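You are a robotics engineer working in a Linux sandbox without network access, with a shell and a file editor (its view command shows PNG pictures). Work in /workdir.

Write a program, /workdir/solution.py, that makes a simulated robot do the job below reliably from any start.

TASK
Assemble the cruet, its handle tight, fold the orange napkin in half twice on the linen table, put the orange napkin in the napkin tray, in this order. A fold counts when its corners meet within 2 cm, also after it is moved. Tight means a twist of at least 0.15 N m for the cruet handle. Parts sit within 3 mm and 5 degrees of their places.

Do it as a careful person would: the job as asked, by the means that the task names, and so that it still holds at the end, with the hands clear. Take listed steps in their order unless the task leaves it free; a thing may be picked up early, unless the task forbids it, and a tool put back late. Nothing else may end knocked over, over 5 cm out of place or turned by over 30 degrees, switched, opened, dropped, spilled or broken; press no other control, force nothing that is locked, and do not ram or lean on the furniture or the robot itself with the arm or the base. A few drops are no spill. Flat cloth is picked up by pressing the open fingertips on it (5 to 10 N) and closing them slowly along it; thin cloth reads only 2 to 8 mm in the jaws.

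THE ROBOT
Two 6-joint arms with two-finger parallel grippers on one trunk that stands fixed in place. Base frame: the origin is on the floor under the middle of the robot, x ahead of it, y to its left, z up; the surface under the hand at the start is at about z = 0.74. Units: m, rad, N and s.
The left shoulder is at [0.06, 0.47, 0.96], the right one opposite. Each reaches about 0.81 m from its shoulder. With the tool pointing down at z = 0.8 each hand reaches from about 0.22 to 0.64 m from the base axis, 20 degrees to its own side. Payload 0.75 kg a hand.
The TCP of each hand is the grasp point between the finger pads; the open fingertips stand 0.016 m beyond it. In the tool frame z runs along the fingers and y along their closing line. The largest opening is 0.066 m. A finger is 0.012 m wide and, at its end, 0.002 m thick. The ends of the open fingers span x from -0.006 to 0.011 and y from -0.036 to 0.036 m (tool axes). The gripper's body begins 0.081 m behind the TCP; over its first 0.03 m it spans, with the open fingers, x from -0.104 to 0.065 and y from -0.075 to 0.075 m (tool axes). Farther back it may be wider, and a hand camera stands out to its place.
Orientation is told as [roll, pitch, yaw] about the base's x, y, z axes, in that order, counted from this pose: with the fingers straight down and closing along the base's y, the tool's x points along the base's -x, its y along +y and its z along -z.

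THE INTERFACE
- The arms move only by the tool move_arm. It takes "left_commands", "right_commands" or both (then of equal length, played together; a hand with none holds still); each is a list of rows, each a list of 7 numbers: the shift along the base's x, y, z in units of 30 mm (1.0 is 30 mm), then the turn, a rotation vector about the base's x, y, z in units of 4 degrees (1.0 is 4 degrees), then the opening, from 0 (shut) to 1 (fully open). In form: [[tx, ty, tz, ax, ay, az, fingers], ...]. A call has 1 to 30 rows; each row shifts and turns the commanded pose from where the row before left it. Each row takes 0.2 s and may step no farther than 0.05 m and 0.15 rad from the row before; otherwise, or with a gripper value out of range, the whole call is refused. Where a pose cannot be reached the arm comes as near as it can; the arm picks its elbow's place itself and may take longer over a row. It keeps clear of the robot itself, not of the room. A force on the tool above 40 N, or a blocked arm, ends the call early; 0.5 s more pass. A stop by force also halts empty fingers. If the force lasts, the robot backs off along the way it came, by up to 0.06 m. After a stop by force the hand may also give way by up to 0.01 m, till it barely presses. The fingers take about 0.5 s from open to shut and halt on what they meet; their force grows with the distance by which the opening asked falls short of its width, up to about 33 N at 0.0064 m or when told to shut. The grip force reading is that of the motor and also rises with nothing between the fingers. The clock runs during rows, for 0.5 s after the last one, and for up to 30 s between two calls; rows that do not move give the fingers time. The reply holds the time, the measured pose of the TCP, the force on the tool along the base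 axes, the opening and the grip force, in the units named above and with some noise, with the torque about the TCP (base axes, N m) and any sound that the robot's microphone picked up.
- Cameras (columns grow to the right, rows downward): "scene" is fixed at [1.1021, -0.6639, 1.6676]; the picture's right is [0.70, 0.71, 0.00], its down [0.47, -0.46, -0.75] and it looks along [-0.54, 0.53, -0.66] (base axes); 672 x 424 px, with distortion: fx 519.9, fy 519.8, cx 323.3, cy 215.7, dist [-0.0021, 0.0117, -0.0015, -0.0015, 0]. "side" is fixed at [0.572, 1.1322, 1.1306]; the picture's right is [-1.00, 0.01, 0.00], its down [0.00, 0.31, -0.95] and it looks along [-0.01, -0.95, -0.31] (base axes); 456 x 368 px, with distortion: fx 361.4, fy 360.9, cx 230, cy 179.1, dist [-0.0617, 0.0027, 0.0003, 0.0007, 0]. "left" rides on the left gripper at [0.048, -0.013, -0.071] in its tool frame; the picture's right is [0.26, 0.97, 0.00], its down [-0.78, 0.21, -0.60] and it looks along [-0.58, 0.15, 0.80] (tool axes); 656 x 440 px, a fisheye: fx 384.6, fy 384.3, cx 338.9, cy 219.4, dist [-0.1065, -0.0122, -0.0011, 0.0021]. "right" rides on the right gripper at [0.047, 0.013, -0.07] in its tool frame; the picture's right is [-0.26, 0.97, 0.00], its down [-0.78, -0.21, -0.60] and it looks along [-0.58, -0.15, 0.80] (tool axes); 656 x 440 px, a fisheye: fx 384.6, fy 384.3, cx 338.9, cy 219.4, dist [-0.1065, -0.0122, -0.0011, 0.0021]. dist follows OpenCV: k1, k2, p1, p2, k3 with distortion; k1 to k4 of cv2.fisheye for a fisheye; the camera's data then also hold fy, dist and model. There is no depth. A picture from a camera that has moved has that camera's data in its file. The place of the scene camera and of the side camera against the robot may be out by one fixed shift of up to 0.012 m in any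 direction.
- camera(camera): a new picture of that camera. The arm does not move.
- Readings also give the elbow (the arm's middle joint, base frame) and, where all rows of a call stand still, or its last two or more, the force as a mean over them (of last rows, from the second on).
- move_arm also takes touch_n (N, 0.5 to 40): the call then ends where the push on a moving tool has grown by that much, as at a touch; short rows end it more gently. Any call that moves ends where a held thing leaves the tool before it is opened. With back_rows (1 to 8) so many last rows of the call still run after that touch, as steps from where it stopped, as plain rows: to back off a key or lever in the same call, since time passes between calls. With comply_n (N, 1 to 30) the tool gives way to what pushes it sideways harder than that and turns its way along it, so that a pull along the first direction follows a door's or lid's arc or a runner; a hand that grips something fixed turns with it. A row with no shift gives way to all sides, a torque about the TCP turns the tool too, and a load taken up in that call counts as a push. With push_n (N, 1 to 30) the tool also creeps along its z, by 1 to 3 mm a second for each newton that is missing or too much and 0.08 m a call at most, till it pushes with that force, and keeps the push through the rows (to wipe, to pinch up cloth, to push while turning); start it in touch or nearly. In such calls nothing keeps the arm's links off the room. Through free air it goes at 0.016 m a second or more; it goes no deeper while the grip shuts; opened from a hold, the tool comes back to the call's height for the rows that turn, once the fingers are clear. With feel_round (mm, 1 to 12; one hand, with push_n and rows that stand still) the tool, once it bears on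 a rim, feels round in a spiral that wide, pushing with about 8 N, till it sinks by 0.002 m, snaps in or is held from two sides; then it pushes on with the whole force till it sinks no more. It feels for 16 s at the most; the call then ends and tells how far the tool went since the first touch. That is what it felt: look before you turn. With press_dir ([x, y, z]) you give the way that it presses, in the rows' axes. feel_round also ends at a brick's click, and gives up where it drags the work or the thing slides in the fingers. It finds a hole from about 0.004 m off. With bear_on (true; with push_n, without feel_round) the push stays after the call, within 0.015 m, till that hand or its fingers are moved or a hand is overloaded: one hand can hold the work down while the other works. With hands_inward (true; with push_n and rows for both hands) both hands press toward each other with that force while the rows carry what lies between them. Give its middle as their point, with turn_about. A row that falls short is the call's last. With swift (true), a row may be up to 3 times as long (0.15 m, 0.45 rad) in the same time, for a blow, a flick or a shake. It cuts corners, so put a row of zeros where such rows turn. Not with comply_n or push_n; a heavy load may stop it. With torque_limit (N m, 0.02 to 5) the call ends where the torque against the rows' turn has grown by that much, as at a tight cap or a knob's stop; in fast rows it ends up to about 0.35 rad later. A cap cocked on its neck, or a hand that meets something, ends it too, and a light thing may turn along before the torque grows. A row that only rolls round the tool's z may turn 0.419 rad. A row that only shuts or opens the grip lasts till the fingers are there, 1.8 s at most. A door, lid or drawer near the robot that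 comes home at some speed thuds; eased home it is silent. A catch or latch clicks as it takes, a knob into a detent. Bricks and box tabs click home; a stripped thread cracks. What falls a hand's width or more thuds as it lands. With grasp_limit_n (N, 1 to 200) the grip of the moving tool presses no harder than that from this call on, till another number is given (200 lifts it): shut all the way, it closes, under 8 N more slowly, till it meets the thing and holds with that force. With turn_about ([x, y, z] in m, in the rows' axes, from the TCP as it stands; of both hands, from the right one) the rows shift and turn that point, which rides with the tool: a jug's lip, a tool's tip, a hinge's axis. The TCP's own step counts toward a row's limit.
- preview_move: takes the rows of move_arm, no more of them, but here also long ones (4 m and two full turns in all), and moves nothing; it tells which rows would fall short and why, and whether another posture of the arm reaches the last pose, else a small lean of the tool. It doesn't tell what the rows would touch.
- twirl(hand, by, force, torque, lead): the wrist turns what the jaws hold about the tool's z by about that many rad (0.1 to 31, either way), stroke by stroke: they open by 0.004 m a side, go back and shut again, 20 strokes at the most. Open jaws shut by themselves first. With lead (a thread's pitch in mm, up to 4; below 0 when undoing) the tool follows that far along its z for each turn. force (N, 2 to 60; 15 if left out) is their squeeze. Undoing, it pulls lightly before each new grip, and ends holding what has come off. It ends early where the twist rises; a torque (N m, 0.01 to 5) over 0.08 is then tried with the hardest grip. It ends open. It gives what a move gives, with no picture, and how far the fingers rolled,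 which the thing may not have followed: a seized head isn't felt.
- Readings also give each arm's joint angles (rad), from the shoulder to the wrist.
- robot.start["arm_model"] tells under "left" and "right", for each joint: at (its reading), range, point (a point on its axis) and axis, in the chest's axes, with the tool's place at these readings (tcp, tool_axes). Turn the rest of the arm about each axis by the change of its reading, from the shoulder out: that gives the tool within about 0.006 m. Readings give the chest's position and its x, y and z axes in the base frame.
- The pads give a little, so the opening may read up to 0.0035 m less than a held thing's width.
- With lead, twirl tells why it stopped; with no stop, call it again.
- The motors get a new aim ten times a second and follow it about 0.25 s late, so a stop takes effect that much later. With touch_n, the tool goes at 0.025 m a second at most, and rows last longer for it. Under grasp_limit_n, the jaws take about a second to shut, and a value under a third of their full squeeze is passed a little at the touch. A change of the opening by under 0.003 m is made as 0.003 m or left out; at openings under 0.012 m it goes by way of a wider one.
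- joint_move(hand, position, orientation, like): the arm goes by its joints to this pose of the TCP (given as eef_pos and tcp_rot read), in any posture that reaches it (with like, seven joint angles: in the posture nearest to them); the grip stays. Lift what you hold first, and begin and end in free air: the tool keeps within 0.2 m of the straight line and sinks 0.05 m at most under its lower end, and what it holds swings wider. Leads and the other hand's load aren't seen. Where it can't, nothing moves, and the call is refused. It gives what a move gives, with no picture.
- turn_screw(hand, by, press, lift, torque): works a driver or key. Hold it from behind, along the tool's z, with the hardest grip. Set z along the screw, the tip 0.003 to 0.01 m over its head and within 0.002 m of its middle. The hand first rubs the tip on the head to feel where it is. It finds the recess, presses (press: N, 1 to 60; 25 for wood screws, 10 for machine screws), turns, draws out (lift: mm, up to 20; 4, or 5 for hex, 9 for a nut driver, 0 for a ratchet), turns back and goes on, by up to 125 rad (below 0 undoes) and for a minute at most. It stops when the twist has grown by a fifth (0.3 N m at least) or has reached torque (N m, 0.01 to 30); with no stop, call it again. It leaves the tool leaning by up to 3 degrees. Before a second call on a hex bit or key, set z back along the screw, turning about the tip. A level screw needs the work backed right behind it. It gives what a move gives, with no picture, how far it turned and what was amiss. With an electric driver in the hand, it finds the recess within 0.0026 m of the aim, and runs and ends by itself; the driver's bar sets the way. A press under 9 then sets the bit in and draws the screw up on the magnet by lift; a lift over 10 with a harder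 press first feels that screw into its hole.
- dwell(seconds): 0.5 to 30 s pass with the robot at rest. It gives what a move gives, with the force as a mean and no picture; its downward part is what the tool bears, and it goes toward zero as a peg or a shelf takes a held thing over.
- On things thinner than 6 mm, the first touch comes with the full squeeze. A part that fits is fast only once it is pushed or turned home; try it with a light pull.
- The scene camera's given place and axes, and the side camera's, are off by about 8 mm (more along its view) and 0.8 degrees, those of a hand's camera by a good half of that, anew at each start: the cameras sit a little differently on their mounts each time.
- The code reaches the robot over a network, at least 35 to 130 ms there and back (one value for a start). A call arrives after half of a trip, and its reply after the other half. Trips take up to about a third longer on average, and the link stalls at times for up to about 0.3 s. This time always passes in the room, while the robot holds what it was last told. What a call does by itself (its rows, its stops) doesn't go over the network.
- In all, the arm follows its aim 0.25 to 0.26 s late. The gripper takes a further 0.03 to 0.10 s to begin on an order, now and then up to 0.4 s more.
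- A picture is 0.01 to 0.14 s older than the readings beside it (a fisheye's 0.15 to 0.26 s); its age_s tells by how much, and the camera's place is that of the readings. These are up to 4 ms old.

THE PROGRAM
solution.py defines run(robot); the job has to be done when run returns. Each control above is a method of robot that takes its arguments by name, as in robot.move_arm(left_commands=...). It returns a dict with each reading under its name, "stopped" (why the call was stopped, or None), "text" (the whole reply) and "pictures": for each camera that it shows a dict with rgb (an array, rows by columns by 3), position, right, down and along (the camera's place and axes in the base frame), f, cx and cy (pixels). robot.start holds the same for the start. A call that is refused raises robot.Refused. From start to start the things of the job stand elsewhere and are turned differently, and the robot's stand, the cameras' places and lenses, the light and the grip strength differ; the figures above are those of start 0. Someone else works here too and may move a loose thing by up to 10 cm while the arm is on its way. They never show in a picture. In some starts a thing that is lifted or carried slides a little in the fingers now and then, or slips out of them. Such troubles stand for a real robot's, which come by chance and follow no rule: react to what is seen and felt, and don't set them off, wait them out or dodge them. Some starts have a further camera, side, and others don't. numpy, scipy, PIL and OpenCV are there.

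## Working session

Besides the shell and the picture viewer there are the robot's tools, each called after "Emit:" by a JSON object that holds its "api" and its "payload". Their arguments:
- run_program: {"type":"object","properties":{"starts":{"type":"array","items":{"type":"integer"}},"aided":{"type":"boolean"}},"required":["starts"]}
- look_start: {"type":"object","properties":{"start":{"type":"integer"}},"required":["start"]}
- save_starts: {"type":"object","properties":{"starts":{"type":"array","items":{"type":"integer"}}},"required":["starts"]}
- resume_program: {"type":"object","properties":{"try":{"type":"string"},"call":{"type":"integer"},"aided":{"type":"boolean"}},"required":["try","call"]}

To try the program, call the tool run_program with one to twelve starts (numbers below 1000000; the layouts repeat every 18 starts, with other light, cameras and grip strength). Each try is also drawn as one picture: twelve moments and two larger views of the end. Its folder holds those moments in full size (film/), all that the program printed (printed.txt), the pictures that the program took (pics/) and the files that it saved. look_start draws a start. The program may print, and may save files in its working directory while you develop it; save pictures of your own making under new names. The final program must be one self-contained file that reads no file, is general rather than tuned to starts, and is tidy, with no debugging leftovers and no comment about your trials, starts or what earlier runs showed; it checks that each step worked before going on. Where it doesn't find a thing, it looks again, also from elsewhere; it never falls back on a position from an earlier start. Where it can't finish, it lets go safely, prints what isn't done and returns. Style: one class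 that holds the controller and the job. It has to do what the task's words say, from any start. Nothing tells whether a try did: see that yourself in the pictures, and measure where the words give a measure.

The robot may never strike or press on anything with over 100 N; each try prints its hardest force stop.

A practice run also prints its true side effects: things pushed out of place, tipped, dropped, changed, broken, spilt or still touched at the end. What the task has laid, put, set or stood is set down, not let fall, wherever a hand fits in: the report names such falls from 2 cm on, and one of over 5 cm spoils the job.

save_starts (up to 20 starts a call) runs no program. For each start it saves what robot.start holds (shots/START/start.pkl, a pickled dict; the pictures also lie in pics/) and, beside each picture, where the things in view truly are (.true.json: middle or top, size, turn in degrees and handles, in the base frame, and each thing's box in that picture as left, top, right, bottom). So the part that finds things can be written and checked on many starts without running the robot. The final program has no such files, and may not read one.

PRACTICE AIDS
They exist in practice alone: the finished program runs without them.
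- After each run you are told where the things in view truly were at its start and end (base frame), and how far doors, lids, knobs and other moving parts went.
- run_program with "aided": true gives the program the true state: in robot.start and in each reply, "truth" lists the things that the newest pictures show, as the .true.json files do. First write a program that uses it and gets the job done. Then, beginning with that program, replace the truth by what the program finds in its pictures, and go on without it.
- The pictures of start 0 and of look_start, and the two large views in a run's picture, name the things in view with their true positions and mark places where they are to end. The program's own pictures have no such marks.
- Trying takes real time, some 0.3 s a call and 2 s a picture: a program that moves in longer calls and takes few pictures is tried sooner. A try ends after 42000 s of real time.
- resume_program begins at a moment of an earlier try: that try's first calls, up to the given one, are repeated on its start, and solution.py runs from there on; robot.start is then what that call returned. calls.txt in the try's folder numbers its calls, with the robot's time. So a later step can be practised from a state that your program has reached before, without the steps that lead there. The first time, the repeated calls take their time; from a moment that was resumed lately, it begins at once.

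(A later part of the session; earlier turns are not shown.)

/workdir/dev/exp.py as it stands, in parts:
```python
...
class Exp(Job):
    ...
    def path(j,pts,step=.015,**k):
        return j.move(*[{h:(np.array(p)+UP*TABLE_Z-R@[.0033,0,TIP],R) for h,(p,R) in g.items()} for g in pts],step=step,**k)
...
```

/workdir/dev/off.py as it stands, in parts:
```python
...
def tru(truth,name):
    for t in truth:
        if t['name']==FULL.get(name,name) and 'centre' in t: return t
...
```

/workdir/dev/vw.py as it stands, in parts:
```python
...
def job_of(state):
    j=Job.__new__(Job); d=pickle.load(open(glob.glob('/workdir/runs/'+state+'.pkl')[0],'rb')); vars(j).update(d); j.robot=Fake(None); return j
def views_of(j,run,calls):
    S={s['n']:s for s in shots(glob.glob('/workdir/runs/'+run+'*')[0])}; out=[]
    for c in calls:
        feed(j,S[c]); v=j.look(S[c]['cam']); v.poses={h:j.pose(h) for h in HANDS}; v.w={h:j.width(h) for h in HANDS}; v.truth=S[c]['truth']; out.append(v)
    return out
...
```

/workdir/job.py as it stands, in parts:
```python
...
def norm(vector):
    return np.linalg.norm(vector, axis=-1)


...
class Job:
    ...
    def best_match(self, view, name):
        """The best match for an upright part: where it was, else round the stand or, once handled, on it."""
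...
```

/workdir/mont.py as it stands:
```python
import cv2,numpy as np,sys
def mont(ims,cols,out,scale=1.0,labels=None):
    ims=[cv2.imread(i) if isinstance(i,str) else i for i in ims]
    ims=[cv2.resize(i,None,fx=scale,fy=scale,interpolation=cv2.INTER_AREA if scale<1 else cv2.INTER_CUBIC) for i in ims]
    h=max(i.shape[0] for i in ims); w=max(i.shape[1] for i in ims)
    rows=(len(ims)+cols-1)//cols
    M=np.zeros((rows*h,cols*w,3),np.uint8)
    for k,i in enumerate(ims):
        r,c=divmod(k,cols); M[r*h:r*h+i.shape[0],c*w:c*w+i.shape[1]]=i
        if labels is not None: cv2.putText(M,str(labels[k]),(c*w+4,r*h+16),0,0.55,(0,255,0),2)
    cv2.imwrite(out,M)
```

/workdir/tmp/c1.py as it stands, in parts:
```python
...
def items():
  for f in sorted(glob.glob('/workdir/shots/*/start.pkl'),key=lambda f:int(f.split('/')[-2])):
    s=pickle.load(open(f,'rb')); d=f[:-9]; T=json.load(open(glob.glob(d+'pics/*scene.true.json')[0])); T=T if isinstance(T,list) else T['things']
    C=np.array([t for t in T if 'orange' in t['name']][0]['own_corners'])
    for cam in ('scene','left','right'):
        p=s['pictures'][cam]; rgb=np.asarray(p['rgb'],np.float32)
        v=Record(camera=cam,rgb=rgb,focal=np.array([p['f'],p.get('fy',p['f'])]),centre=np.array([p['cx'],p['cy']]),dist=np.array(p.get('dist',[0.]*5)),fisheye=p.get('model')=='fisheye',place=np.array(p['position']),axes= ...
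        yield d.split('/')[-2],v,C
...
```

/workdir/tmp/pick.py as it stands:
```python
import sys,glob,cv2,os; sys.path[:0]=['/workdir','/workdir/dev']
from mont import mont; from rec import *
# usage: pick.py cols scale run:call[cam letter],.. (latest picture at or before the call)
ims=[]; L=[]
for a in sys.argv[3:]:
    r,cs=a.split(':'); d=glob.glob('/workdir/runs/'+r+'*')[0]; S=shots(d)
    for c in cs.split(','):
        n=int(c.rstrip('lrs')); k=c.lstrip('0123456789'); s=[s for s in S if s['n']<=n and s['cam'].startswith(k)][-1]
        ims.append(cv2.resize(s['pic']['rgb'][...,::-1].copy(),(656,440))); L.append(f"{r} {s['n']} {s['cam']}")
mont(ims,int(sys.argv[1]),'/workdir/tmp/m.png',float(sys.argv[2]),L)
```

```bash
cd /workdir && ls -d runs/19[5-9]*; for r in runs/196* runs/197*; do echo == $r; wc -l $r/out.txt; cut -c1-170 $r/out.txt | head -60; done; cat dev/n4.py | head -80; cat dev/vw.py
```

```text
runs/195_start5
runs/196_start22
runs/197_start26
== runs/196_start22
68 runs/196_start22/out.txt
[77-93] take_stock ->  
[76-93] sits salt -> False seen(-5.7 7.8 -1.8) true(-54.3 219.3 -22.0) tilt91
SAVED fit_part93 call 93
[95-111] take_stock ->  
[113-129] take_stock ->  
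[131-147] take_stock ->  
[149-165] take_stock ->  
[93-165] pick salt -> False w0.0536 fit(509.3 -259.9 769.8) s0.45 n183 c0.00
[169-170] sits salt -> False seen(-69.9 233.8 -13.5) true(-54.3 219.3 -22.0) tilt91
[93-170] fit_part salt -> False 
SAVED fit_part170 call 170
[172-188] take_stock ->  
[190-206] take_stock ->  
[208-224] take_stock ->  
[226-242] take_stock ->  
[170-242] pick salt -> False w0.0536 fit(515.2 -350.0 769.6) s0.45 n138 c0.00
[247-263] take_stock ->  
[246-263] sits salt -> False seen(-39.7 1.6 10.7) true(-54.3 219.3 -22.0) tilt91
[170-263] fit_part salt -> False 
SAVED fit_part263 call 263
[265-281] take_stock ->  
[283-299] take_stock ->  
[301-317] take_stock ->  
[319-335] take_stock ->  
[263-335] pick salt -> False w0.0536 fit(514.9 -349.9 769.6) s0.50 n139 c0.00
[340-356] take_stock ->  
[339-356] sits salt -> False seen(-7.9 0.3 0.8) true(-54.3 219.3 -22.0) tilt91
[263-356] fit_part salt -> False 
SAVED fit_part356 call 356
[358-374] take_stock ->  
[376-392] take_stock ->  
[394-410] take_stock ->  
[412-428] take_stock ->  
[356-428] pick salt -> False w0.0536 fit(504.1 -315.9 769.8) s0.59 n110 c0.00
[433-449] take_stock ->  
[432-449] sits salt -> False seen(-6.3 8.2 -2.1) true(-54.3 219.3 -22.0) tilt91
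[356-449] fit_part salt -> False 
SAVED fit_part449 call 449
[451-467] take_stock ->  
[469-485] take_stock ->  
[487-503] take_stock ->  
[505-521] take_stock ->  
[449-521] pick salt -> False w0.0536 fit(515.0 -349.9 769.3) s0.51 n139 c0.00
[525-526] sits salt -> False seen(3.5 -6.7 -2.2) true(-54.3 219.3 -22.0) tilt91
[449-526] fit_part salt -> False 
SAVED fit_part526 call 526
[530-546] take_stock ->  
[548-564] take_stock ->  
[566-582] take_stock ->  
[526-582] pick salt -> False w0.0536 fit(501.5 -335.8 770.5) s0.38 n132 c0.00
[587-603] take_stock ->  
[586-603] sits salt -> False seen(-6.0 7.4 -2.8) true(-54.3 219.3 -22.0) tilt91
[526-603] fit_part salt -> False 
SAVED fit_part603 call 603
[605-621] take_stock ->  
[623-639] take_stock ->  
[603-644] pick salt -> False w0.0 fit(441.4 -375.5 769.3) s0.38 n123 c0.00
[649-665] take_stock ->  
[648-665] sits salt -> False seen(-7.2 1.2 0.2) true(-54.3 219.3 -22.0) tilt91
[603-665] fit_part salt -> False 
== runs/197_start26
83 runs/197_start26/out.txt
[96-112] take_stock ->  
[136] close 0.51 [456,-284,760] tilt90 yaw-149 true[468,-284,786] tilt62
[141] close 0.69 [467,-283,786] tilt61 yaw-156 true[468,-284,786] tilt62
[146] close 0.58 [466,-283,783] tilt62 yaw-155 true[468,-284,786] tilt62
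  ** [148] stopped in row 13 (right hand): the force on the tool changed by as much as was asked; the commanded pose now 
[151] opening w[660,357] [450,-287,774] true[469,-281,786] tilt63
  ** [152] stopped in row 5 (right hand): the held thing left the tool; the commanded pose is now the measured one
  !! [152] oregano pot (468.0 -284.0 786.0) -> (379.0 -45.0 759.0) -61.0 tilt 91
[158] opening w[660,513] [432,-70,770] true[360,-2,759] tilt91
[161] STOOD oregano true[360,-2,759] tilt91
[95-161] sits oregano -> False seen(8.7 2.7 -14.8) true(-94.3 285.1 -24.0) tilt91
SAVED fit_part161 call 161
[163-179] take_stock ->  
[181-197] take_stock ->  
[199-215] take_stock ->  
[217-233] take_stock ->  
[161-233] pick oregano -> False w0.0591 fit(436.2 -242.1 771.0) s0.46 n201 c0.00
[238-254] take_stock ->  
[237-254] sits oregano -> False seen(3.5 -5.5 -3.7) true(-94.3 285.1 -24.0) tilt91
[161-254] fit_part oregano -> False 
SAVED fit_part254 call 254
[256-272] take_stock ->  
[274-290] take_stock ->  
[292-308] take_stock ->  
[310-326] take_stock ->  
[254-326] pick oregano -> False w0.0591 fit(434.9 -242.9 770.5) s0.38 n201 c0.00
[331-347] take_stock ->  
[330-347] sits oregano -> False seen(-91.5 256.0 -15.3) true(-94.3 285.1 -24.0) tilt91
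[254-347] fit_part oregano -> False 
SAVED fit_part347 call 347
[349-365] take_stock ->  
[367-383] take_stock ->  
[385-401] take_stock ->  
[403-419] take_stock ->  
[347-419] pick oregano -> False w0.0591 fit(458.1 -252.2 770.7) s0.39 n204 c0.00
[424-440] take_stock ->  
[423-440] sits oregano -> False seen(-90.6 254.4 -15.8) true(-94.3 285.1 -24.0) tilt91
[347-440] fit_part oregano -> False 
SAVED fit_part440 call 440
[442-458] take_stock ->  
[460-476] take_stock ->  
[478-494] take_stock ->  
[496-512] take_stock ->  
[440-512] pick oregano -> False w0.0591 fit(435.8 -242.1 771.0) s0.44 n201 c0.00
[517-533] take_stock ->  
[516-533] sits oregano -> False seen(3.5 -4.9 -3.8) true(-94.3 285.1 -24.0) tilt91
[440-533] fit_part oregano -> False 
SAVED fit_part533 call 533
[535-551] take_stock ->  
[553-569] take_stock ->  
[571-587] take_stock ->  
[589-605] take_stock ->  
[533-605] pick oregano -> False w0.0591 fit(436.3 -243.5 770.9) s0.40 n201 c0.00
[610-626] take_stock ->  
[609-626] sits oregano -> False seen(-91.0 256.0 -15.7) true(-94.3 285.1 -24.0) tilt91
[533-626] fit_part oregano -> False 
SAVED fit_part626 call 626
[628-644] take_stock ->  
[646-662] take_stock ->  
[664-680] take_stock ->  
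"""tracing on top of the napkin pipeline"""
from tr import *
import os,job
del Exp.tips
def variant():
    n=int(open('/workdir/tmp/variant').read()); open('/workdir/tmp/variant','w').write(str(n+1)); return n
def i(v): return str(np.round(np.array(v)*1e3).astype(int).tolist()).replace(', ',',')
def rel(f,p): return (p-at_height(f.origin,0))@turn(UP*f.yaw)
_fit=job.fit_edges
class N4(Trace):
    grips={}; stage=0; limit=.035; busy=('orange napkin',)
    def __init__(j,robot,state=None):
        super().__init__(robot,state); j.bites=cycle(BITES)
        for h in HANDS: j.arms[h].ranges=np.array([[-3.054,3.054],[-1.815,1.2217],[.035,3.107],[-3.054,3.054],[-1.83,2.199],[-3.054,3.054]])
        def fit(views,frame,path,*a):
            r=_fit(views,frame,path,*a); C=j.T(False)[0]
            if not r: print(f'[{j.robot.n}] NO FIT',i(rel(frame,C))); return r
            K=np.array(path)[1:-1]; Q=rel(r,C)
            print(f'[{j.robot.n}] fit {r.merit:.2f} moved',i(rel(frame,r.origin)[:2]),i(r.yaw-frame.yaw),'true',*[f'{k}'+i(Q[k,:2]-p) for p in K for k in range(4) if norm(Q[k]-[*p,0])<.03]); j.frame=r
            return r
        job.fit_edges=fit
    def watch(j):
        j.busy=tuple(set(j.busy)|{'orange napkin'}); super().watch()
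    def T(j,new=True):
        if new: j.robot.camera(camera='scene')
        t=j.robot.true('orange napkin')
        return (np.array(t['own_corners'])-UP*.74,t['top_z']-.74) if t else (np.zeros((4,3)),0)
    def W(j): return 'w'+i([j.width(h)*10 for h in HANDS])
    def state(j,l,yaw=None,new=True):
        C,top=j.T(new); M=turn(UP*(j.frame.yaw if yaw is None else yaw))[:,:2]
        pairs=((0,3),(1,2)) if j.stage<2 else ((3,2),(0,2),(1,2),(0,3),(0,1),(3,1)); g=max(norm(C[a]-C[b]) for a,b in pairs)
        print(f'[{j.robot.n}] ##',l,*[f'{a}-{b}'+i((C[a]-C[b])@M) for a,b in pairs[:3]],'z',i(C[:,2]),'gap',i(g),'top',i(top))
        return g
    def C(j,l,*cams):
        j.pics(*cams); C,top=j.T(); print(f'[{j.robot.n}]',l,i(C),j.W(),*[h[0]+i(j.tips(h)-UP*.74) for h in HANDS]); return C+UP*.74
    def held_at(j,hand,new=False):
        C=j.T(new)[0]+UP*.74; return hand[0]+' '+' '.join(f'{k}'+i((C[k]-j.tips(hand))@j.pose(hand)[1]) for k in range(4) if norm(C[k]-j.tips(hand))<.07 and C[k,2]>.746)
    def find_napkin(j,*a,**k):
        n=super().find_napkin(*a,**k); C=j.T(False)[0]
        print(f'[{j.robot.n}] found',i(n.corners[:,:2]),'size',i(n.size),'yaw',round(n.yaw,2),'fill',round(n.area/n.size.prod(),2),'err',i([e for e in (norm((C-c)[:,:2]).min() for c in n.corners) if e<.06])); return n
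    def find_tray(j):
        t=super().find_tray(); T=j.robot.true('napkin tray'); print(f'[{j.robot.n}] tray',round(t.merit,2),i(t.origin),round(np.degrees(t.yaw)),T and (i(T['centre']),T['yaw'])); return t
    def shut_on_lower_finger(j,h,corner,style):
        C=j.T(False)[0]; Q=rel(corner,C)
        print(f'[{j.robot.n}] margin',i(j.grips[h].margin),'moved',i(rel(corner,j.frame.origin)[1]),'tip',i(rel(corner,j.tips(h)-UP*.74-(j.width(h)/2+.002)*upper_side(j.pose(h)[1]))),*[f'{k}'+i(Q[k]) for k in range(4) if norm(Q[k])<.07]); return super().shut_on_lower_finger(h,corner,style)
    def shut(j,h,*a):
        super().shut(h,*a); print(f'[{j.robot.n}] shut',j.W(),j.held_at(h,True))
    def set_down(j):
        print(f'[{j.robot.n}] FAIL set_down',sys.exc_info()[1]); super().set_down()
    def check_unmoved(j,hands):
        P=j.napkin.points[None,::5]; V=[]; look=j.look; j.look=lambda c:V.append(look(c)) or V[-1]
        try: super().check_unmoved(hands)
        finally: del j.look; v=sum(cloth_votes(x,P)/norm(P-x.place) for x in V); print(f'[{j.robot.n}] unmoved {np.mean(v<0):.3f} {np.mean(v>0):.2f}')
    def first_fold(j): j.save('cruet'); super().first_fold()
    def take_fold(j,*a):
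        j.args=a; j.save('pair'); super().take_fold(*a)
    def take_hem(j,hem):
        j.hem=hem; j.save('take'); return super().take_hem(hem)
    def hang(j):
        j.save('two'); super().hang(); print('span',i(j.span),j.W(),j.held_at('left',True),j.held_at('right')); j.save('hang')
    def drop_flaps(j,poses,*a):
        j.T(); print(f'[{j.robot.n}] drop',j.W(),*[j.held_at(h)+' at'+i(rel(j.frame,j.tips(h))-UP*.74) for h in poses],i(rel(j.frame,j.T(False)[0])[1:3]) if j.stage==1 else ''); super().drop_flaps(poses,*a)
    def lay_folded(j,*a):
        r=super().lay_folded(*a); j.stage=1; j.state('fold1'); j.save('fold1'); return r
    def lay_leg(j,hem,leg):
        j.leg=leg
        if leg is job.LAYING_ANEW: print(f'[{j.robot.n}] FAIL anew',i(rel(j.frame,j.T(False)[0])))
        return super().lay_leg(hem,leg)
    def lower_hem(j,*a,**k):
        V=[]; look=j.look; j.look=lambda c:V.append(look(c)) or V[-1]
        try: h=super().lower_hem(*a,**k)
        finally: del j.look
        A=np.arange(.13,.23,.001)
        if j.leg is job.LAYING_DOWN: print('   ## creep',i(rel(a[0],np.array([off(h,0,y) for y in (HALF,-HALF)]))[:,0]-.014),'fold at',i([A[cloth_votes(v,np.array([[off(h,x,y,.004) for x in A]]))[0]>0].max(initial=0) for v,y in zip(V[1:],(.15,-.15))]),'tips',*[i(rel(h,j.tips(x))[:2]) for x in HANDS])
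        return h
    def flip_end(j,*a):
        j.args=a; j.save('held2'); r=super().flip_end(*a); j.stage=2; j.state(f'fold2 span {j.span:.3f}'); j.save('fold2'); return r
    def top_view(j):
        c=j.robot.true('orange napkin')['centre']; j.set_opening(HANDS,.066,1)
        j.move({'left':j.holding('left',np.array([c[0]-.06,c[1]+.07,.92]),pointing_down(-.9)),'right':j.holding('right',np.array([.3,-.24,.97]),pointing_down(.9))},step=.04); j.pics('left'); print('TOP',j.robot.n)
"""views of a recorded run"""
from off import *
import glob,pickle
def job_of(state):
    j=Job.__new__(Job); d=pickle.load(open(glob.glob('/workdir/runs/'+state+'.pkl')[0],'rb')); vars(j).update(d); j.robot=Fake(None); return j
def views_of(j,run,calls):
    S={s['n']:s for s in shots(glob.glob('/workdir/runs/'+run+'*')[0])}; out=[]
    for c in calls:
        feed(j,S[c]); v=j.look(S[c]['cam']); v.poses={h:j.pose(h) for h in HANDS}; v.w={h:j.width(h) for h in HANDS}; v.truth=S[c]['truth']; out.append(v)
    return out
def draw(v,lines,k=1):
    im=cv2.resize(v.rgb[...,::-1].astype(np.uint8),None,fx=k,fy=k,interpolation=cv2.INTER_CUBIC); im=(255*(im/255)**.7).astype(np.uint8)
    for P,c in lines: cv2.polylines(im,[np.round(project(v,np.array(P))*k).astype(np.int32)],False,c,1,cv2.LINE_AA)
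    return im
```

```bash
cd /workdir && cat src/20_geom.py
```

```text
def turn(vector):
    return cv2.Rodrigues(np.asarray(vector, float))[0]


def turn_vector(matrix):
    return Rotation.from_matrix(matrix).as_rotvec()


def norm(vector):
    return np.linalg.norm(vector, axis=-1)


def unit(vector):
    return vector / (norm(vector)[..., None] + 1e-12)


def at_height(point, z):
    return np.array([point[0], point[1], z])


def heading(vector):
    return np.arctan2(vector[1], vector[0])


def bearing(yaw):
    return np.array([np.cos(yaw), np.sin(yaw), 0.0])


def pointing_down(yaw, lean=0.0):
    """Tool axes with the camera facing along yaw and the fingers leaning that way."""
    return turn(UP * yaw) @ turn([0, -lean, 0]) @ FINGERS_DOWN


def tipped(yaw, tilt):
    """The axes of a thing that has tipped over backward from yaw."""
    return turn(UP * yaw) @ turn([0, -tilt, 0])


def astride(part, middle, yaw, lean=0.0):
    """The tool pose with the fingers on both sides of a part's middle."""
    tool = pointing_down(yaw, lean)
    return middle + tool @ (UP * min(0.012, part.radius - 0.004) - TIPS), tool


def pitched(hand, yaw, pitch, lean=0.0, spin=0.0):
    """Tool axes that close along yaw, with the fingers pitched that way and leaning toward the other hand.

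    The camera faces the other hand too, unless the tool is spun about the fingers."""
    return turn(-pitch * bearing(yaw + np.pi / 2)) @ pointing_down(yaw - SIDE[hand] * np.pi / 2, lean) @ turn(spin * UP)


def upper_side(tool):
    """The way from the lower finger to the upper one."""
    return tool[:, 1] * np.sign(tool[2, 1])


def off(frame, ahead, left=0.0, height=CLOTH_Z - TABLE_Z):
    """The point so far ahead and to the left of a frame's origin, at a height over the table."""
    return at_height(frame.origin + turn(UP * frame.yaw) @ [ahead, left, 0], TABLE_Z + height)


def viewpoint(target, height, yaw, back):
    """A tool pose at a height over the table from which the hand's camera sees a target."""
    return at_height(target - back * bearing(yaw), TABLE_Z + height), pointing_down(yaw)


def forward(chain, angles):
    """TCP, tool axes, joint axes and joint points at these joint angles."""
    spin, shift, axes, points = np.eye(3), np.zeros(3), [], []
    for axis, point, angle in zip(chain.axes, chain.points, angles - chain.rest):
        axes.append(spin @ axis)
        points.append(spin @ point + shift)
        step = turn(axis * angle)
        shift, spin = shift + spin @ (point - step @ point), spin @ step
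    return spin @ chain.tcp + shift, spin @ chain.tool, np.array(axes), np.array(points)


def overreach(chain, pose, stretch):
    """By how much a pose takes the wrist beyond a share of the arm's length."""
    shoulder, elbow, wrist = chain.points[[1, 2, 4]]
    way = pose[0] + pose[1] @ chain.tool.T @ (wrist - chain.tcp) - shoulder
    return unit(way) * max(0.0, norm(way) - stretch * (norm(elbow - shoulder) + norm(wrist - elbow)))


def inverse(chain, pose, angles):
    """The joint angles near the given ones that bring the tool to a pose, or as near as the arm reaches."""
    pose = pose[0] - overreach(chain, pose, 0.993), pose[1]
    for _ in range(30):
        tcp, tool, axes, points = forward(chain, angles)
        error = np.r_[pose[0] - tcp, turn_vector(pose[1] @ tool.T)]
        if np.abs(error).max() < 1e-6:
            break
        slope = np.c_[np.cross(axes, tcp - points), axes].T
        step = np.linalg.solve(slope.T @ slope + 1e-5 * np.eye(6), slope.T @ error)
        angles = angles + step / max(1.0, np.abs(step).max() / 0.3)
    return angles


def with_errors(chain, errors):
    """A chain with offsets of its six joints, a shift of its tool at rest and a tilt of its base."""
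    bent = Record(**{**vars(chain), "rest": chain.rest - errors[:6]})
    tilt = turn([*errors[9:11], 0])
    shift = chain.tcp + errors[6:9] - tilt @ forward(bent, chain.rest)[0]
    return Record(rest=bent.rest, points=chain.points @ tilt.T + shift, axes=chain.axes @ tilt.T,
                  tcp=tilt @ chain.tcp + shift, tool=tilt @ chain.tool)


def joint_lead(chain, angles, senses):
    """How far each joint's aim has to lie beyond an angle that it approaches in the given sense."""
    tcp, tool, axes, points = forward(chain, angles)

    def lever(mass):
        return (np.cross(mass - points, -UP) * axes).sum(1)

    load = (lever(tcp + tool @ [0.005, 0, -0.107]) + lever(points[4]) * [0, 0.33, 0.33, 0, 0, 0]
            + lever(points[2]) * [0, 1.24, 0, 0, 0, 0])
    return senses * (FRICTION + FRICTION_BY_LEVER * np.abs(load)) - SAG * load


def between(start, end, count):
    """Evenly spaced poses from just after start up to end."""
    spin = turn_vector(end[1] @ start[1].T)
    return [(start[0] + (end[0] - start[0]) * t, turn(spin * t) @ start[1]) for t in np.arange(1, count + 1) / count]


def project(view, points):
    """Pixels of points in space."""
    x, y, z = np.moveaxis((np.asarray(points) - view.place) @ view.axes, -1, 0)
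    k = view.dist
    if view.fisheye:
        r = np.hypot(x, y) + 1e-12
        angle = np.minimum(np.arctan2(r, z), 1.4)
        gain = angle * np.polyval([k[3], k[2], k[1], k[0], 1], angle ** 2) / r
        return np.stack([x * gain, y * gain], -1) * view.focal + view.centre
    x, y = x / np.maximum(z, 1e-3), y / np.maximum(z, 1e-3)
    r2 = np.minimum(x * x + y * y, 2.0)
    gain = np.polyval([k[4], k[1], k[0], 1], r2)
    return np.stack([x * gain + 2 * k[2] * x * y + k[3] * (r2 + 2 * x * x),
                     y * gain + 2 * k[3] * x * y + k[2] * (r2 + 2 * y * y)], -1) * view.focal + view.centre


def sample(image, pixels):
    """Image values at pixels; zero outside."""
    grid = np.clip(pixels, -9, 9999).astype(np.float32).reshape(-1, pixels.shape[-2], 2)
    return cv2.remap(image, grid, None, cv2.INTER_LINEAR).reshape(pixels.shape[:-1] + image.shape[2:])


def level_grid(centre, half, step):
    """Points of a level square, rows along x and columns along y."""
    ticks = np.arange(-half, half + step / 2, step)
    return np.stack(np.meshgrid(ticks, ticks, [0.0], indexing="ij"), -1)[:, :, 0] + centre


def unhidden(points, eye, solids):
    """Which points an eye sees past upright tubes."""
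    rays, seen = eye - points, np.ones(len(points), bool)
    for x, y, inner, outer, z0, z1 in solids:
        first, last = np.sort(np.clip(([[z0], [z1]] - points[:, 2]) / (rays[:, 2] + 1e-9), 0, 1), 0)
        entry = points[:, :2] + rays[:, :2] * first[:, None] - (x, y)
        run = rays[:, :2] * (last - first)[:, None]
        nearest = norm(entry + run * np.clip(-(entry * run).sum(1) / (norm(run) ** 2 + 1e-14), 0, 1)[:, None])
        farthest = np.maximum(norm(entry), norm(entry + run))
        seen &= ~((last > first + 5e-4) & (nearest < outer - 1e-4) & (farthest > inner + 1e-4))
    return seen


def outline(shape, eye):
    """Points, tangents and rim flags of the edges that a shape shows to an eye, all in the shape's frame."""
    rows = []
    for index, (x, y, r, z) in enumerate(shape.circles):
        a = np.linspace(0, 2 * np.pi, int(np.clip(r * 3500, 24, 100)), endpoint=False)
        rows.append(np.c_[x + r * np.cos(a), y + r * np.sin(a), z + 0 * a,
                          -np.sin(a), np.cos(a), 0 * a, 0 * a + (index < shape.rims)])
    for x, y, _, r, z0, z1 in shape.solids:
        toward = eye[:2] - (x, y)
        for side in (-1, 1):
            a = np.arctan2(toward[1], toward[0]) + side * np.arccos(min(1.0, r / (norm(toward) + 1e-9)))
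            heights = np.arange(z0 + 0.002, z1 - 0.001, 0.002) if norm(toward) > 1.3 * r else []
            rows += [[(x + r * np.cos(a), y + r * np.sin(a), z, 0, 0, 1, 0)] for z in heights]
    rows = np.vstack(rows)
    rows = rows[unhidden(rows[:, :3], eye, shape.solids)]
    return rows[:, :3], rows[:, 3:6], rows[:, 6] > 0


def edge_normals(view, points, tangents):
    pixels = project(view, points)
    along = unit(project(view, points + 1e-4 * unit(tangents)) - pixels)
    return pixels, np.stack([-along[..., 1], along[..., 0]], -1)


def find_edges(image, pixels, normals, reach, weights=None):
    """Offset along each normal to the best edge within reach, and its strength.

    Where a row of weights isn't zero, only a fall of that mix of colours counts as an edge."""
    steps = np.arange(-reach - 1, reach + 1.01, 0.5)
    profile = sample(image, pixels[:, None] + normals[:, None] * steps[:, None])
    change = profile[:, 2:] - profile[:, :-2]
    strength = norm(change)
    if weights is not None:
        fall = np.maximum(-(change * weights[:, None]).sum(2), 0)
        strength = np.where(weights.any(1)[:, None], fall, strength)
    before, here, after = strength[:, :-2], strength[:, 1:-1], strength[:, 2:]
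    merit = (here >= after) * (here > before) * np.sqrt(here) * np.exp(-0.5 * (steps[2:-2] / (0.8 * reach)) ** 2)
    best = np.arange(len(pixels)), merit.argmax(1)
    fine = 0.25 * (before[best] - after[best]) / (before[best] - 2 * here[best] + after[best] - 1e-6)
    return steps[2:-2][best[1]] + np.clip(fine, -0.5, 0.5), here[best] * (merit[best] > 0)


def fit_shape(view, shape, pose, spread, slack, others=(), prior=None):
    """Lay a shape's edges on the picture's, which lie within slack (m) of them.

    spread: how far its place (3) and turn (3) may be from the prior."""
    place, axes = pose
    prior = prior or pose
    stiffness = np.diag(1 / np.square(spread))
    support, count = 0.0, 0
    scale = view.focal[0] / norm(place + axes @ shape.circles[0, [0, 1, 3]] - view.place)
    grain = max(1.0, 0.0004 * scale)
    for reach in np.round(np.geomspace(max(4.0, slack * scale / grain), 2.0, 5)):
        local, tangents, rim = outline(shape, (view.place - place) @ axes)
        points = place + local @ axes.T
        pixels, normals = edge_normals(view, points, tangents @ axes.T)
        seen = (sample(view.free, pixels) > 0.99) & unhidden(points, view.place, others)
        count = seen.sum()
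        if count < 15:
            return Record(place=place, axes=axes, support=0.0, count=count)
        local, pixels, normals = local[seen], pixels[seen], normals[seen]
        offsets, strength = find_edges(view.image, pixels, normals * grain, reach, rim[seen, None] * BRASS)
        targets, normals = pixels + normals * grain * offsets[:, None], normals / grain
        trust = np.clip((strength - 4) / 8, 0, 1) * np.where(rim[seen], max(1.0, reach / 2), 1.0)
        for _ in range(3):
            arms = local @ axes.T
            pixels = project(view, place + arms)
            miss = ((pixels - targets) * normals).sum(1)
            slope = np.stack([((project(view, place + arms + 1e-5 * e) - pixels) * normals).sum(1) / 1e-5
                              for e in np.eye(3)], 1)
            slope = np.c_[slope, np.cross(arms, slope)]
            weight = trust / (1 + (4 * miss / reach) ** 2) / (0.5 * reach) ** 2
            drift = np.r_[place - prior[0], turn_vector(axes @ prior[1].T)]
            step = -np.linalg.solve(slope.T @ (slope * weight[:, None]) + stiffness,
                                    slope.T @ (weight * miss) + stiffness @ drift)
            place, axes = place + step[:3], turn(step[3:]) @ axes
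        support = float(np.mean((np.abs(miss) < 1.2) * np.minimum(trust, 1)))
    return Record(place=place, axes=axes, support=support, count=count)


def edge_field(view, grid):
    """A picture's edges on a level grid, as complex numbers up to 1 long with twice their normal's angle."""
    pixels = project(view, grid)
    gx, gy = np.gradient(cv2.GaussianBlur(sample(view.image, pixels), (0, 0), 0.7), axis=(0, 1))
    field = ((gx + 1j * gy) ** 2).sum(2)
    return field * cv2.erode(sample(view.free, pixels), np.ones((3, 3))) / (np.abs(field) + 60)


def correlate(field, pattern):
    return sum(cv2.filter2D(np.ascontiguousarray(part(field)), -1, np.ascontiguousarray(part(pattern)),
                            borderType=cv2.BORDER_CONSTANT) for part in (np.real, np.imag))


def circle_score(view, grid, radius, width):
    """How well a circle about each point of a level grid lies on edges of the picture."""
    step = grid[1, 0, 0] - grid[0, 0, 0]
    spots = level_grid(np.zeros(3), step * np.ceil((radius + 3 * width) / step), step) @ [1, 1j, 0]
    band = np.exp(-0.5 * ((np.abs(spots) - radius) / width) ** 2)
    return correlate(edge_field(view, grid), band / band.sum() * np.exp(2j * np.angle(spots)))


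def bar_scores(view, grid, radius, length, yaws):
    """For each yaw, how well the two sides of a bar about each point of a level grid lie on edges of the picture."""
    step, field = grid[1, 0, 0] - grid[0, 0, 0], edge_field(view, grid)
    spots = level_grid(np.zeros(3), step * np.ceil(length / step), step) @ [1, 1j, 0] * np.exp(-1j * yaws)[:, None, None]
    bands = np.exp(-0.5 * ((np.abs(spots.imag) - radius) / step) ** 2) * (np.abs(spots.real) < length / 2)
    return np.array([correlate(field, -band / band.sum() * np.exp(2j * yaw)) for band, yaw in zip(bands, yaws)])


def peaks(score, count):
    """Indices of the highest local maxima of a map."""
    rows, columns = np.nonzero((score >= cv2.dilate(score, np.ones((7, 7)))) & (score > 0))
    order = np.argsort(-score[rows, columns])[:count]
    return list(zip(rows[order], columns[order]))


def hsv(rgb):
    """Hue (degrees, with the reds around 0), saturation and value of pixels."""
    converted = cv2.cvtColor(rgb.reshape(1, -1, 3).astype(np.float32) / 255, cv2.COLOR_RGB2HSV).reshape(rgb.shape)
    hue, saturation, value = np.moveaxis(converted, -1, 0)
    return (hue + 60) % 360 - 60, saturation, value


def coloured(rgb, colour):
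    """Which pixels are of the named colour."""
    hue, saturation, value = hsv(rgb)
    return {"gold": (hue > 25) & (hue < 65) & (saturation > 0.35),
            "green": (hue > 70) & (hue < 180) & (saturation > 0.25),
            "brown": (hue > -25) & (hue < 36) & (saturation > 0.15) & (value < 0.85),
            "black": value < 0.4,
            "chrome": saturation * value < 0.25,
            "white": (saturation < 0.35) & (value > 0.35)}[colour]


def parting_hue(view):
    """A hue between those that the napkin and the table have in this camera's colours."""
    hue, saturation, value = hsv(view.rgb[::4, ::4])
    cloth, wood = [np.median(np.r_[hue[(hue > low) & (hue < high) & (saturation > least) & (value > 0.4)], [usual] * 50])
                   for low, usual, high, least in ((5, 16, 25, 0.5), (27, 38, 70, 0.25))]
    return 0.35 * cloth + 0.65 * wood


def cloth_votes(view, grid):
    """For each point of a grid: 1 where the view shows orange cloth, -1 where it shows wood, else 0."""
    pixels = project(view, grid)
    rgb = sample(cv2.GaussianBlur(view.rgb, (0, 0), 0.8), pixels)
    hue, saturation, value = hsv(rgb)
    exposure = rgb[..., 0] / max(222.0, np.percentile(view.rgb[..., 0], 99.5))
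    limit = np.minimum(np.interp(exposure, [0.3, 0.55, 0.9, 0.96, 1.0], [20, 22.5, 27, 29.5, 35]), parting_hue(view))
    cloth = (hue > 3) & (hue < limit) & (saturation > 0.42) & (value > 0.2)
    wood = (hue >= limit) & (hue < 70) & (value > 0.2)
    return (cloth.astype(np.float32) - wood) * (sample(view.free, pixels) > 0.99)


def largest_patch(mask):
    """The largest connected patch of a mask, with its holes filled."""
    mask = cv2.morphologyEx(mask.astype(np.uint8), cv2.MORPH_CLOSE, np.ones((3, 3)))
    mask = cv2.morphologyEx(mask, cv2.MORPH_OPEN, np.ones((3, 3)))
    contours = cv2.findContours(mask, cv2.RETR_EXTERNAL, cv2.CHAIN_APPROX_NONE)[0]
    patch = np.zeros_like(mask)
    if contours:
        cv2.drawContours(patch, [max(contours, key=cv2.contourArea)], 0, 1, -1)
    return patch


def cloth_corner(view, near, inward, radius):
    """The cloth's corner within radius of near, where two edges leave in about the two inward directions, or None."""
    grid = level_grid(near, radius + 0.06, 0.001)
    patch = largest_patch(cloth_votes(view, grid) > 0)
    open_view = cv2.erode(sample(view.free, project(view, grid)), np.ones((7, 7)), borderValue=0) > 0.99
    rim = grid[(cv2.morphologyEx(patch, cv2.MORPH_GRADIENT, np.ones((3, 3))) > 0) & open_view][:, :2]
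    close = rim[norm(rim - near[:2]) < radius]
    if len(close) < 20:
        return None
    ways = np.array(inward)[:, :2]
    corner = close[(close @ ways.sum(0)).argmin()]
    for band in (0.35, 0.15, 0.1):
        normals, levels = [], []
        for index, way in enumerate(ways):
            along, across = (rim - corner) @ way, (rim - corner) @ [-way[1], way[0]]
            edge = rim[(along > 0.004) & (along < 0.06) & (np.abs(across) < 0.002 + band * along)]
            if len(edge) < 12:
                return None
            if np.ptp(edge @ way) > 0.025:
                line = np.linalg.svd(edge - edge.mean(0), full_matrices=False)[2][0]
                ways[index] = line * np.sign(line @ way)
            normals.append(np.array([-way[1], way[0]]))
            levels.append(normals[-1] @ edge.mean(0))
        if abs(ways[0] @ ways[1]) > 0.5:
            return None
        corner = np.linalg.solve(normals, levels)
    return at_height(corner, near[2])


def cloth_slopes(view, grid):
    """On a grid, vectors up to 1 long that point from wood into cloth where the view shows the two meet."""
    votes = cloth_votes(view, grid)
    cloth, wood = [cv2.GaussianBlur(np.float32(votes * sign > 0), (0, 0), 2) for sign in (1, -1)]
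    return unit(np.stack(np.gradient(cloth - wood), -1)) * 4 * (cloth * wood)[..., None]


def fit_edges(views, frame, path, radius, swing):
    """Shift and turn a frame until a path in it has the cloth on its left and wood on its right; None if it hasn't."""
    step, best, path = 0.0015, NO_MATCH, np.array(path)
    runs = [np.linspace(start, end, int(norm(end - start) / 0.005) + 1)[1:-1] for start, end in zip(path, path[1:])]
    points = np.vstack(runs)
    normals = np.vstack([np.tile(unit(run[1] - run[0]) @ [[0, 1], [-1, 0]], (len(run), 1)) for run in runs])
    grid = level_grid(at_height(frame.origin, CLOTH_Z), step * np.ceil((radius + norm(path).max()) / step + 2), step)
    slopes = sum(cloth_slopes(view, grid) * (0.3 / (0.1 + norm(grid - view.place)))[..., None] for view in views)
    shifts = level_grid(np.zeros(3), step * round(radius / step), step)
    for yaw in frame.yaw + np.linspace(-swing, swing, 41):
        spin = turn(UP * yaw)[:2, :2]
        cells = np.round(points @ spin.T / step).astype(int) + (len(grid) - len(shifts)) // 2
        merits = np.mean([slopes[x:x + len(shifts), y:y + len(shifts)] @ normal
                          for (x, y), normal in zip(cells, normals @ spin.T)], 0) - 0.3 * norm(shifts)
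        if merits.max() > best.merit:
            best = Record(merit=merits.max(), yaw=yaw, origin=frame.origin + shifts.reshape(-1, 3)[merits.argmax()])
    return best if best.merit > 0.25 else None


def inward_ways(corners, index):
    return unit(corners[[index - 1, (index + 1) % 4]] - corners[index])


def cloth_outline(views, facing):
    """The cloth's points, area, turn and corners (near left, near right, far right, far left), or None."""
    grid = level_grid(np.array([0.5, 0.05, CLOTH_Z]), 0.45, 0.002)
    votes = sum(cloth_votes(view, grid) / norm(grid - view.place) ** 3 for view in views)
    points = grid[largest_patch(votes > 0) > 0]
    if len(points) < 2000:
        return None
    yaw = nearest_quarter(np.radians(cv2.minAreaRect(np.float32(points[:, :2] * 1000))[2]), facing)
    diagonals = np.array([[-1, 1, 0], [-1, -1, 0], [1, -1, 0], [1, 1, 0]]) @ turn(UP * yaw).T
    return Record(points=points, area=len(points) * 0.002 ** 2, yaw=yaw, corners=points[(points @ diagonals.T).argmax(0)],
                  size=np.ptp(points @ turn(UP * yaw), axis=0)[:2])


def nearest_quarter(yaw, facing):
    """Of a square's four directions, the one nearest to facing."""
    return facing + (yaw - facing + np.pi / 4) % (np.pi / 2) - np.pi / 4


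def square_rim(views, near):
    """The middle and turn of the napkin tray's rim, found by its four sides within 0.17 m of near, or None."""
    step, best = 0.002, NO_MATCH
    half = round(RIM / 2 / step)
    for yaw in np.radians(np.arange(45, 135, 2)):
        grid = level_grid(np.zeros(3), RIM / 2 + 0.17, step) @ turn(UP * yaw).T + near
        pixels = [project(view, grid) for view in views]
        lights = [np.log(sample(view.image, at).sum(-1) + 30) for view, at in zip(views, pixels)]
        shown = [sample(view.free, at) > 0.99 for view, at in zip(views, pixels)]
        sides = []
        for axis, window in enumerate(((2 * half - 20, 3), (3, 2 * half - 20))):
            edges = sum(np.minimum(np.abs(np.gradient(light, axis=axis)) / 0.04, 1) * seen
                        for light, seen in zip(lights, shown)) / np.maximum(sum(shown), 1)
            sides += [np.roll(cv2.blur(edges, window), shift, axis) for shift in (-half, half)]
        merits = (np.prod(sides, 0).clip(0) ** 0.25)[half:-half, half:-half]
        if merits.max() > best.merit:
            best = Record(merit=merits.max(), yaw=yaw, origin=grid[half:-half, half:-half].reshape(-1, 3)[merits.argmax()])
    return best if best.merit > 0.3 else None
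```

```bash
cd /workdir && cat tmp/l1.py; cat dev/off.py | head -50; cat dev/tr.py | head -70; ls runs/196_start22 | head -30
```

```text
import sys; sys.path[:0]=['/workdir/dev','/workdir']
from vw import *; import re
cases=[(f'190_start{s}','fallen',[int(x) for x in re.findall(r'VIEW (\d+)',open(f'/workdir/runs/190_start{s}/out.txt').read())]) for s in range(1,7)]+[('154_start22','fit_part7*',[85,87,89,91,93]),('178_start26','fit_part90',[104,106,108,110,112])]
ims=[];L=[]
for run,st,calls in cases:
    j=job_of(f'{run}/{st}'); V=views_of(j,run,calls)
    for name in sys.argv[1:] or PARTS:
        T=[tru(v.truth,name) for v in V]; t=next((x for x in T if x),None)
        if not t or t['tilt']<5 or t['centre'][2]<0: continue
        print(run[-7:],name,t['tilt'],end=': '); t0=time.time(); F=[]
        for v in V:
            f=j.search_fallen(v,name,j.stand[0],.3)
            if not f.merit: print('--',end=' | '); continue
            e=(f.place+f.axes[:,2]*PARTS[name].height/2-t['centre'])*1e3; F.append((f,v))
            print(f'{f.merit:.2f}'[1:], f'e{norm(e[:2]):.0f},{e[2]:.0f} t{np.degrees(f.tilt):.0f} y{np.degrees(heading(f.axes[:,2])):.0f}' if norm(e[:2])<20 else 'X',end=' | ')
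        print(f'{(time.time()-t0)/5:.1f}s')
        f,v=max(F,key=lambda x:x[0].merit); c=project(v,f.middle)*2
        ims.append(cv2.getRectSubPix(overlay(v,[(PARTS[name].shape,f.place,f.axes)],2),(200,200),tuple(map(float,c)))); L.append(f'{f.merit:.2f}')
mont(ims,10,"/workdir/tmp/m.png",.7,L)
"""offline: Job fed from recorded pictures"""
import sys; sys.path[:0]=['/workdir/dev','/workdir']
from rec import *; from mont import *; from job import *; import job, json, time
np.set_printoptions(precision=1,suppress=True,linewidth=200,sign=' ',floatmode='fixed')
FULL=dict(column='cruet column',handle='cruet handle',mustard='mustard pot',oregano='oregano pot',pepper='pepper pot',salt='salt pot',stand='cruet stand')
class Fake:
    def __init__(s,start): s.start=start; s.pic=None
    def camera(s,camera): return {'pictures':{camera:s.pic or s.start['pictures'][camera]}}
def feed(j,s): j.robot.pic=s['pic']; j.reading=s['read']
def tru(truth,name):
    for t in truth:
        if t['name']==FULL.get(name,name) and 'centre' in t: return t
def foot(truth,name):
    t=tru(truth,name); return at_height(t['centre'],t['foot_top_z'][0])
def overlay(view,items,k=1):
    im=cv2.resize(view.rgb[...,::-1].astype(np.uint8),None,fx=k,fy=k,interpolation=cv2.INTER_CUBIC)
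    for shape,place,axes in items:
        P=outline(shape,(view.place-place)@axes)[0]
        for u in project(view,place+P@axes.T): cv2.circle(im,tuple(np.round(((u+.5)*k-.5)*8).astype(int)),5,(255,255,0),-1,cv2.LINE_AA,3)
    return im
"""Exp with a trace of the job's steps (out.txt) and of true movements of things"""
from exp import *
import job,traceback,time
FULL=dict(column='cruet column',handle='cruet handle',mustard='mustard pot',oregano='oregano pot',pepper='pepper pot',salt='salt pot',stand='cruet stand')
def mm(v): return '('+' '.join(f'{x*1000:.1f}' for x in v)+')'
def short(x):
    if isinstance(x,(bool,np.bool_,str,int)) or x is None: return str(x)[:70]
    if isinstance(x,(float,np.floating)): return f'{x:.3f}'
    if isinstance(x,np.ndarray) and x.shape==(3,): return mm(x)
    if isinstance(x,Record) and hasattr(x,'support'): return f'fit{mm(x.place)} s{x.support:.2f} n{x.count} c{getattr(x,"colour",0):.2f}'
    if isinstance(x,Record) and hasattr(x,'twist'): return f'{"S" if x.reached else "-"} {x.twist:.2f}'
    if isinstance(x,Record) and hasattr(x,'torque'): return str(x.torque)
    return ''
class Trace(Exp):
    last={}; depth=0
    def rel(s,n):
        a,b=s.robot.true(FULL[n]),s.robot.true(FULL['stand'])
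        if not(a and b): return ''
        f=lambda t:at_height(t['centre'],t['foot_top_z'][0])
        return f"true{mm(f(a)-f(b)-turn(UP*np.radians(b['yaw']+90))@PARTS[n].seat)} tilt{a['tilt']}"
    def watch(s):
        for t in s.robot.truth or []:
            if 'centre' in t and 'bread' not in t['name']:
                c=np.array(t['centre']); o=s.last.get(t['name'])
                if o is None or norm(c-o[0])>.012 or abs(t.get('tilt',0)-o[1])>4:
                    if o is not None and (t['name'] not in s.busy or abs(t.get('tilt',0)-o[1])>4): print(f'  !! [{s.robot.n}]',t['name'],mm(o[0]),'->',mm(c),t.get('yaw'),'tilt',t.get('tilt'))
                    s.last[t['name']]=c,t.get('tilt',0)
    busy=()
    def play(s,*a,**k):
        r=super().play(*a,**k)
        extra=[x for x in s.reading['text'].split('\n') if not x.startswith(('left_','right_','chest','t:','left joints allow','right joints allow','stop'))]
        if r or extra: print(f'  ** [{s.robot.n}]',(r or '')[:110],*extra)
        s.watch(); return r
    def look(s,c):
        v=super().look(c); s.watch(); return v
    def search_part(s,*a):
        s.lastfit=super().search_part(*a); return s.lastfit
def traced(name,extra=None,save=False):
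    def f(s,*a,**k):
        n0=s.robot.n
        if save: s.save(f'{name}{n0}')
        if name=='insert': s.busy=(FULL[a[0]],)
        r=getattr(super(Trace,s),name)(*a,**k)
        if name=='sits': s.busy=()
        print(f'[{n0}-{s.robot.n}]',name,*filter(None,map(short,a)),'->',short(r),extra(s,*a) if extra else ''); return r
    setattr(Trace,name,f)
traced('pick',lambda s,n:f'w{s.width("right")} {short(s.lastfit)}'); traced('insert',lambda s,n:mm(s.held_pose()[0]-s.seat(n))); traced('put_back'); traced('wiggle'); traced('take_stock')
traced('sight_held',lambda s,v,n:f'held{mm(s.held[0])} pitch{np.degrees(s.held[1][0,2]):.1f} seen{mm(s.held_pose()[0]-s.seat(n))} {s.rel(n)}')
traced('sits',lambda s,n:f'seen{mm(s.places[n]-s.seat(n))} {s.rel(n)}')
traced('is_down'); traced('turn_handle',lambda s,*a:f'w{s.width("right")}'); traced('tighten',lambda s:(s.look('right') and 0,s.rel('handle'),[(t['centre'],t['yaw']) for t in map(s.robot.true,('cruet handle','cruet stand')) if t]),save=True)
traced('fit_part',save=True)
calls.txt
film
film.png
fit_part170.pkl
fit_part263.pkl
fit_part356.pkl
fit_part449.pkl
fit_part526.pkl
fit_part603.pkl
fit_part665.pkl
fit_part93.pkl
log.pkl
out.txt
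pics
printed.txt
solution.py
```

```bash
cd /workdir && cat > tmp/l5.py <<'E'
import sys; sys.path[:0]=['/workdir/dev','/workdir']
from vw import *; import re
cases=[(f'190_start{s}','fallen',[int(x) for x in re.findall(r'VIEW (\d+)',open(f'/workdir/runs/190_start{s}/out.txt').read())]) for s in range(1,7)]+[('196_start22','fit_part93',list(range(79,94,2))),('197_start26','fit_part161',list(range(98,113,2))),('197_start26','fit_part161',list(range(165,180,2)))]
for run,st,calls in cases:
    j=job_of(f'{run}/{st}'); V=views_of(j,run,calls); j.handled=set(PARTS)
    for name in sys.argv[1:] or PARTS:
        T=[tru(v.truth,name) for v in V]; t=next((x for x in T if x),None)
        if not t or t['centre'][2]<0 or name in j.seated: continue
        keep=dict(j.places); j.places={k:v for k,v in keep.items() if k in j.seated}
        print(run[:3]+run[9:],f'{name:8}',f"{t['tilt']:3}",end=': ')
        for v in V:
            f=j.best_match(v,name)
            if not f.merit: print('--',end=' | '); continue
            e=(f.place+f.axes[:,2]*PARTS[name].height/2-t['centre'])*1e3
            print(f'{f.merit:.2f}'[1:], f'e{norm(e[:2]):.0f},{e[2]:.0f}' if norm(e[:2])<12 else 'X',end=' | ')
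        print(); j.places=keep
E
time python3 tmp/l5.py
```

```text
1901 column    90: .58 X | .52 X | .61 X | .58 X | .60 X | 
1901 handle    93: .61 X | .64 X | .56 e7,7 | .67 X | .58 e9,19 | 
1901 mustard    0: .88 e4,0 | .90 e3,-0 | .41 X | .83 e3,0 | .54 X | 
1901 oregano   90: .33 X | .30 X | .31 X | .36 e5,12 | .52 X | 
1901 pepper    13: .70 e0,-6 | .57 e2,-6 | .57 X | .56 X | .50 X | 
1901 salt       0: .85 e4,-0 | .77 e4,-0 | .81 e5,-1 | .42 X | .41 X | 
1902 handle   146: .64 e5,-1 | .66 e5,-1 | .58 X | .65 e5,-1 | .44 X | 
1902 mustard    0: .87 e4,-1 | .53 e5,-3 | .88 e3,-3 | .83 e6,-2 | .52 X | 
1902 oregano    0: .80 e2,-2 | .81 e4,-3 | .71 e1,-3 | .82 e4,0 | .83 e3,-2 | 
1902 pepper     0: .77 e3,-3 | .82 X | .82 e2,-3 | .81 e5,-2 | .52 X | 
1903 handle    79: .50 X | .58 X | .60 X | .60 X | .46 X | 
1903 mustard    0: .89 e5,2 | .91 e6,1 | .87 e3,1 | .81 e5,1 | .55 X | 
1903 oregano    0: .76 e6,0 | .77 e6,0 | .86 e5,-1 | .87 e6,1 | .86 e5,1 | 
1903 pepper    91: .63 X | .57 X | .55 X | .56 X | .50 X | 
1903 salt      90: .46 X | .45 X | .46 X | .59 X | .48 X | 
1904 handle   152: .60 e11,-13 | .58 X | .51 X | .53 X | .31 X | 
1904 mustard    0: .77 e2,1 | .76 e3,-0 | .79 e2,0 | .81 e2,-0 | .47 X | 
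1904 oregano    0: .83 e3,-2 | .86 e5,-2 | .85 e6,-3 | .77 e2,1 | .77 e4,-2 | 
1904 pepper    91: .65 X | .73 X | .49 X | .52 X | .50 X | 
1904 salt      90: .42 X | .36 X | .45 X | .47 X | .46 X | 
1905 column     0: .94 e2,-2 | .85 e3,-2 | .75 e2,-0 | .81 e1,-2 | .79 e2,-1 | 
1905 handle    93: .40 X | .49 X | .50 X | .49 X | .47 e8,6 | 
1905 mustard    0: .76 e1,1 | .79 e1,1 | .60 X | .74 e1,0 | .57 X | 
1905 oregano   90: .31 e4,11 | .35 e7,12 | .31 X | .30 e7,13 | .28 X | 
1905 pepper     0: .74 e1,-0 | .62 e2,-0 | .60 e2,-1 | .70 e0,-2 | .44 X | 
1905 salt       0: .57 X | .63 e2,0 | .72 e2,-1 | .37 X | .38 X | 
1906 column    90: .59 X | .59 X | .54 X | .55 X | .66 e5,20 | 
1906 handle    74: .54 X | .55 X | .47 e10,12 | .58 X | .58 e10,12 | 
1906 mustard    0: .86 e2,-0 | .91 e3,-1 | .67 X | .86 e2,-1 | .74 X | 
1906 oregano   63: .49 e7,1 | .44 e8,12 | .46 X | .37 X | .50 X | 
1906 pepper    91: .63 X | .54 X | .53 X | .52 X | .46 X | 
1906 salt       0: .52 X | .70 e2,-1 | .79 e2,-1 | .47 X | .51 X | 
19622 handle     0: .89 e4,-0 | .86 e5,0 | .90 e4,-0 | .88 e4,0 | .81 e4,-1 | .82 e4,-0 | .86 e4,-0 | .85 e3,0 | 
19622 mustard    0: .87 e4,1 | .87 e4,1 | .52 X | .79 e5,0 | .52 X | .56 X | .84 e4,0 | .91 e3,-1 | 
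19622 oregano    0: .86 e4,-1 | .30 X | .88 e4,-2 | .33 e10,-1 | .80 e5,-1 | .60 X | .85 e4,-1 | .70 e5,-2 | 
19622 salt      91: .40 X | .35 X | .33 X | .47 X | .46 X | .50 X | .57 X | .44 X | 
19726 handle     0: .82 e5,2 | .90 e5,2 | .81 e4,2 | .90 e4,2 | .82 e4,1 | .79 e4,2 | .84 e4,1 | .48 X | 
19726 mustard    0: .89 e5,2 | .81 e5,1 | .37 X | .88 e5,1 | .61 X | .39 X | .91 e4,0 | .88 e3,1 | 
19726 oregano   62: .40 X | .39 e8,3 | .40 X | .47 X | .45 X | .40 e3,4 | -- | .36 X | 
19726 handle     0: .85 e5,2 | .89 e5,2 | .88 e4,2 | .94 e5,2 | .85 e4,2 | .80 e4,2 | .76 e4,1 | .52 X | 
19726 mustard    0: .88 e5,1 | .82 e5,1 | .90 e4,1 | .88 e4,1 | .61 X | .51 X | .91 e4,1 | .92 e3,1 | 
19726 oregano   91: .55 X | .45 X | .26 X | .33 X | .38 X | .47 X | -- | .29 X | 
real	4m38.380s
user	4m39.210s
sys	0m1.867s
```

```bash
cd /workdir && sed -n 140,162p runs/197_start26/calls.txt | cut -c1-150; rm -f tmp/m.png; python3 tmp/pick.py 3 0.8 197_start26:136r,197_start26:141r,197_start26:146r,197_start26:150s,197_start26:151r,197_start26:157s
```

```text
140 303.7 s move_arm
141 305.1 s move_arm
142 305.3 s camera
143 314.6 s move_arm
144 316.4 s move_arm
145 323.1 s move_arm
146 324.1 s move_arm
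147 324.3 s camera
148 333.8 s move_arm
149 335.6 s move_arm
150 342.3 s move_arm
151 343.7 s move_arm
152 343.9 s camera
153 349.8 s move_arm
154 353.9 s move_arm
155 355.5 s move_arm
156 355.6 s camera
157 355.8 s camera
158 357.9 s move_arm
159 362.7 s move_arm
160 366.5 s move_arm
161 367.4 s move_arm
162 369.0 s move_armTraceback (most recent call last):
  File "/workdir/tmp/pick.py", line 6, in <module>
    r,cs=a.split(':'); d=glob.glob('/workdir/runs/'+r+'*')[0]; S=shots(d)
    ^^^^
ValueError: too many values to unpack (expected 2)
```

View /workdir/tmp/m.png

```text
The path /workdir/tmp/m.png does not exist. Please provide a valid path.
```

```bash
cd /workdir && rm -f tmp/m.png; python3 tmp/pick.py 2 0.9 197_start26:141r,146r,151r,157r
```

```text
(no output)
```

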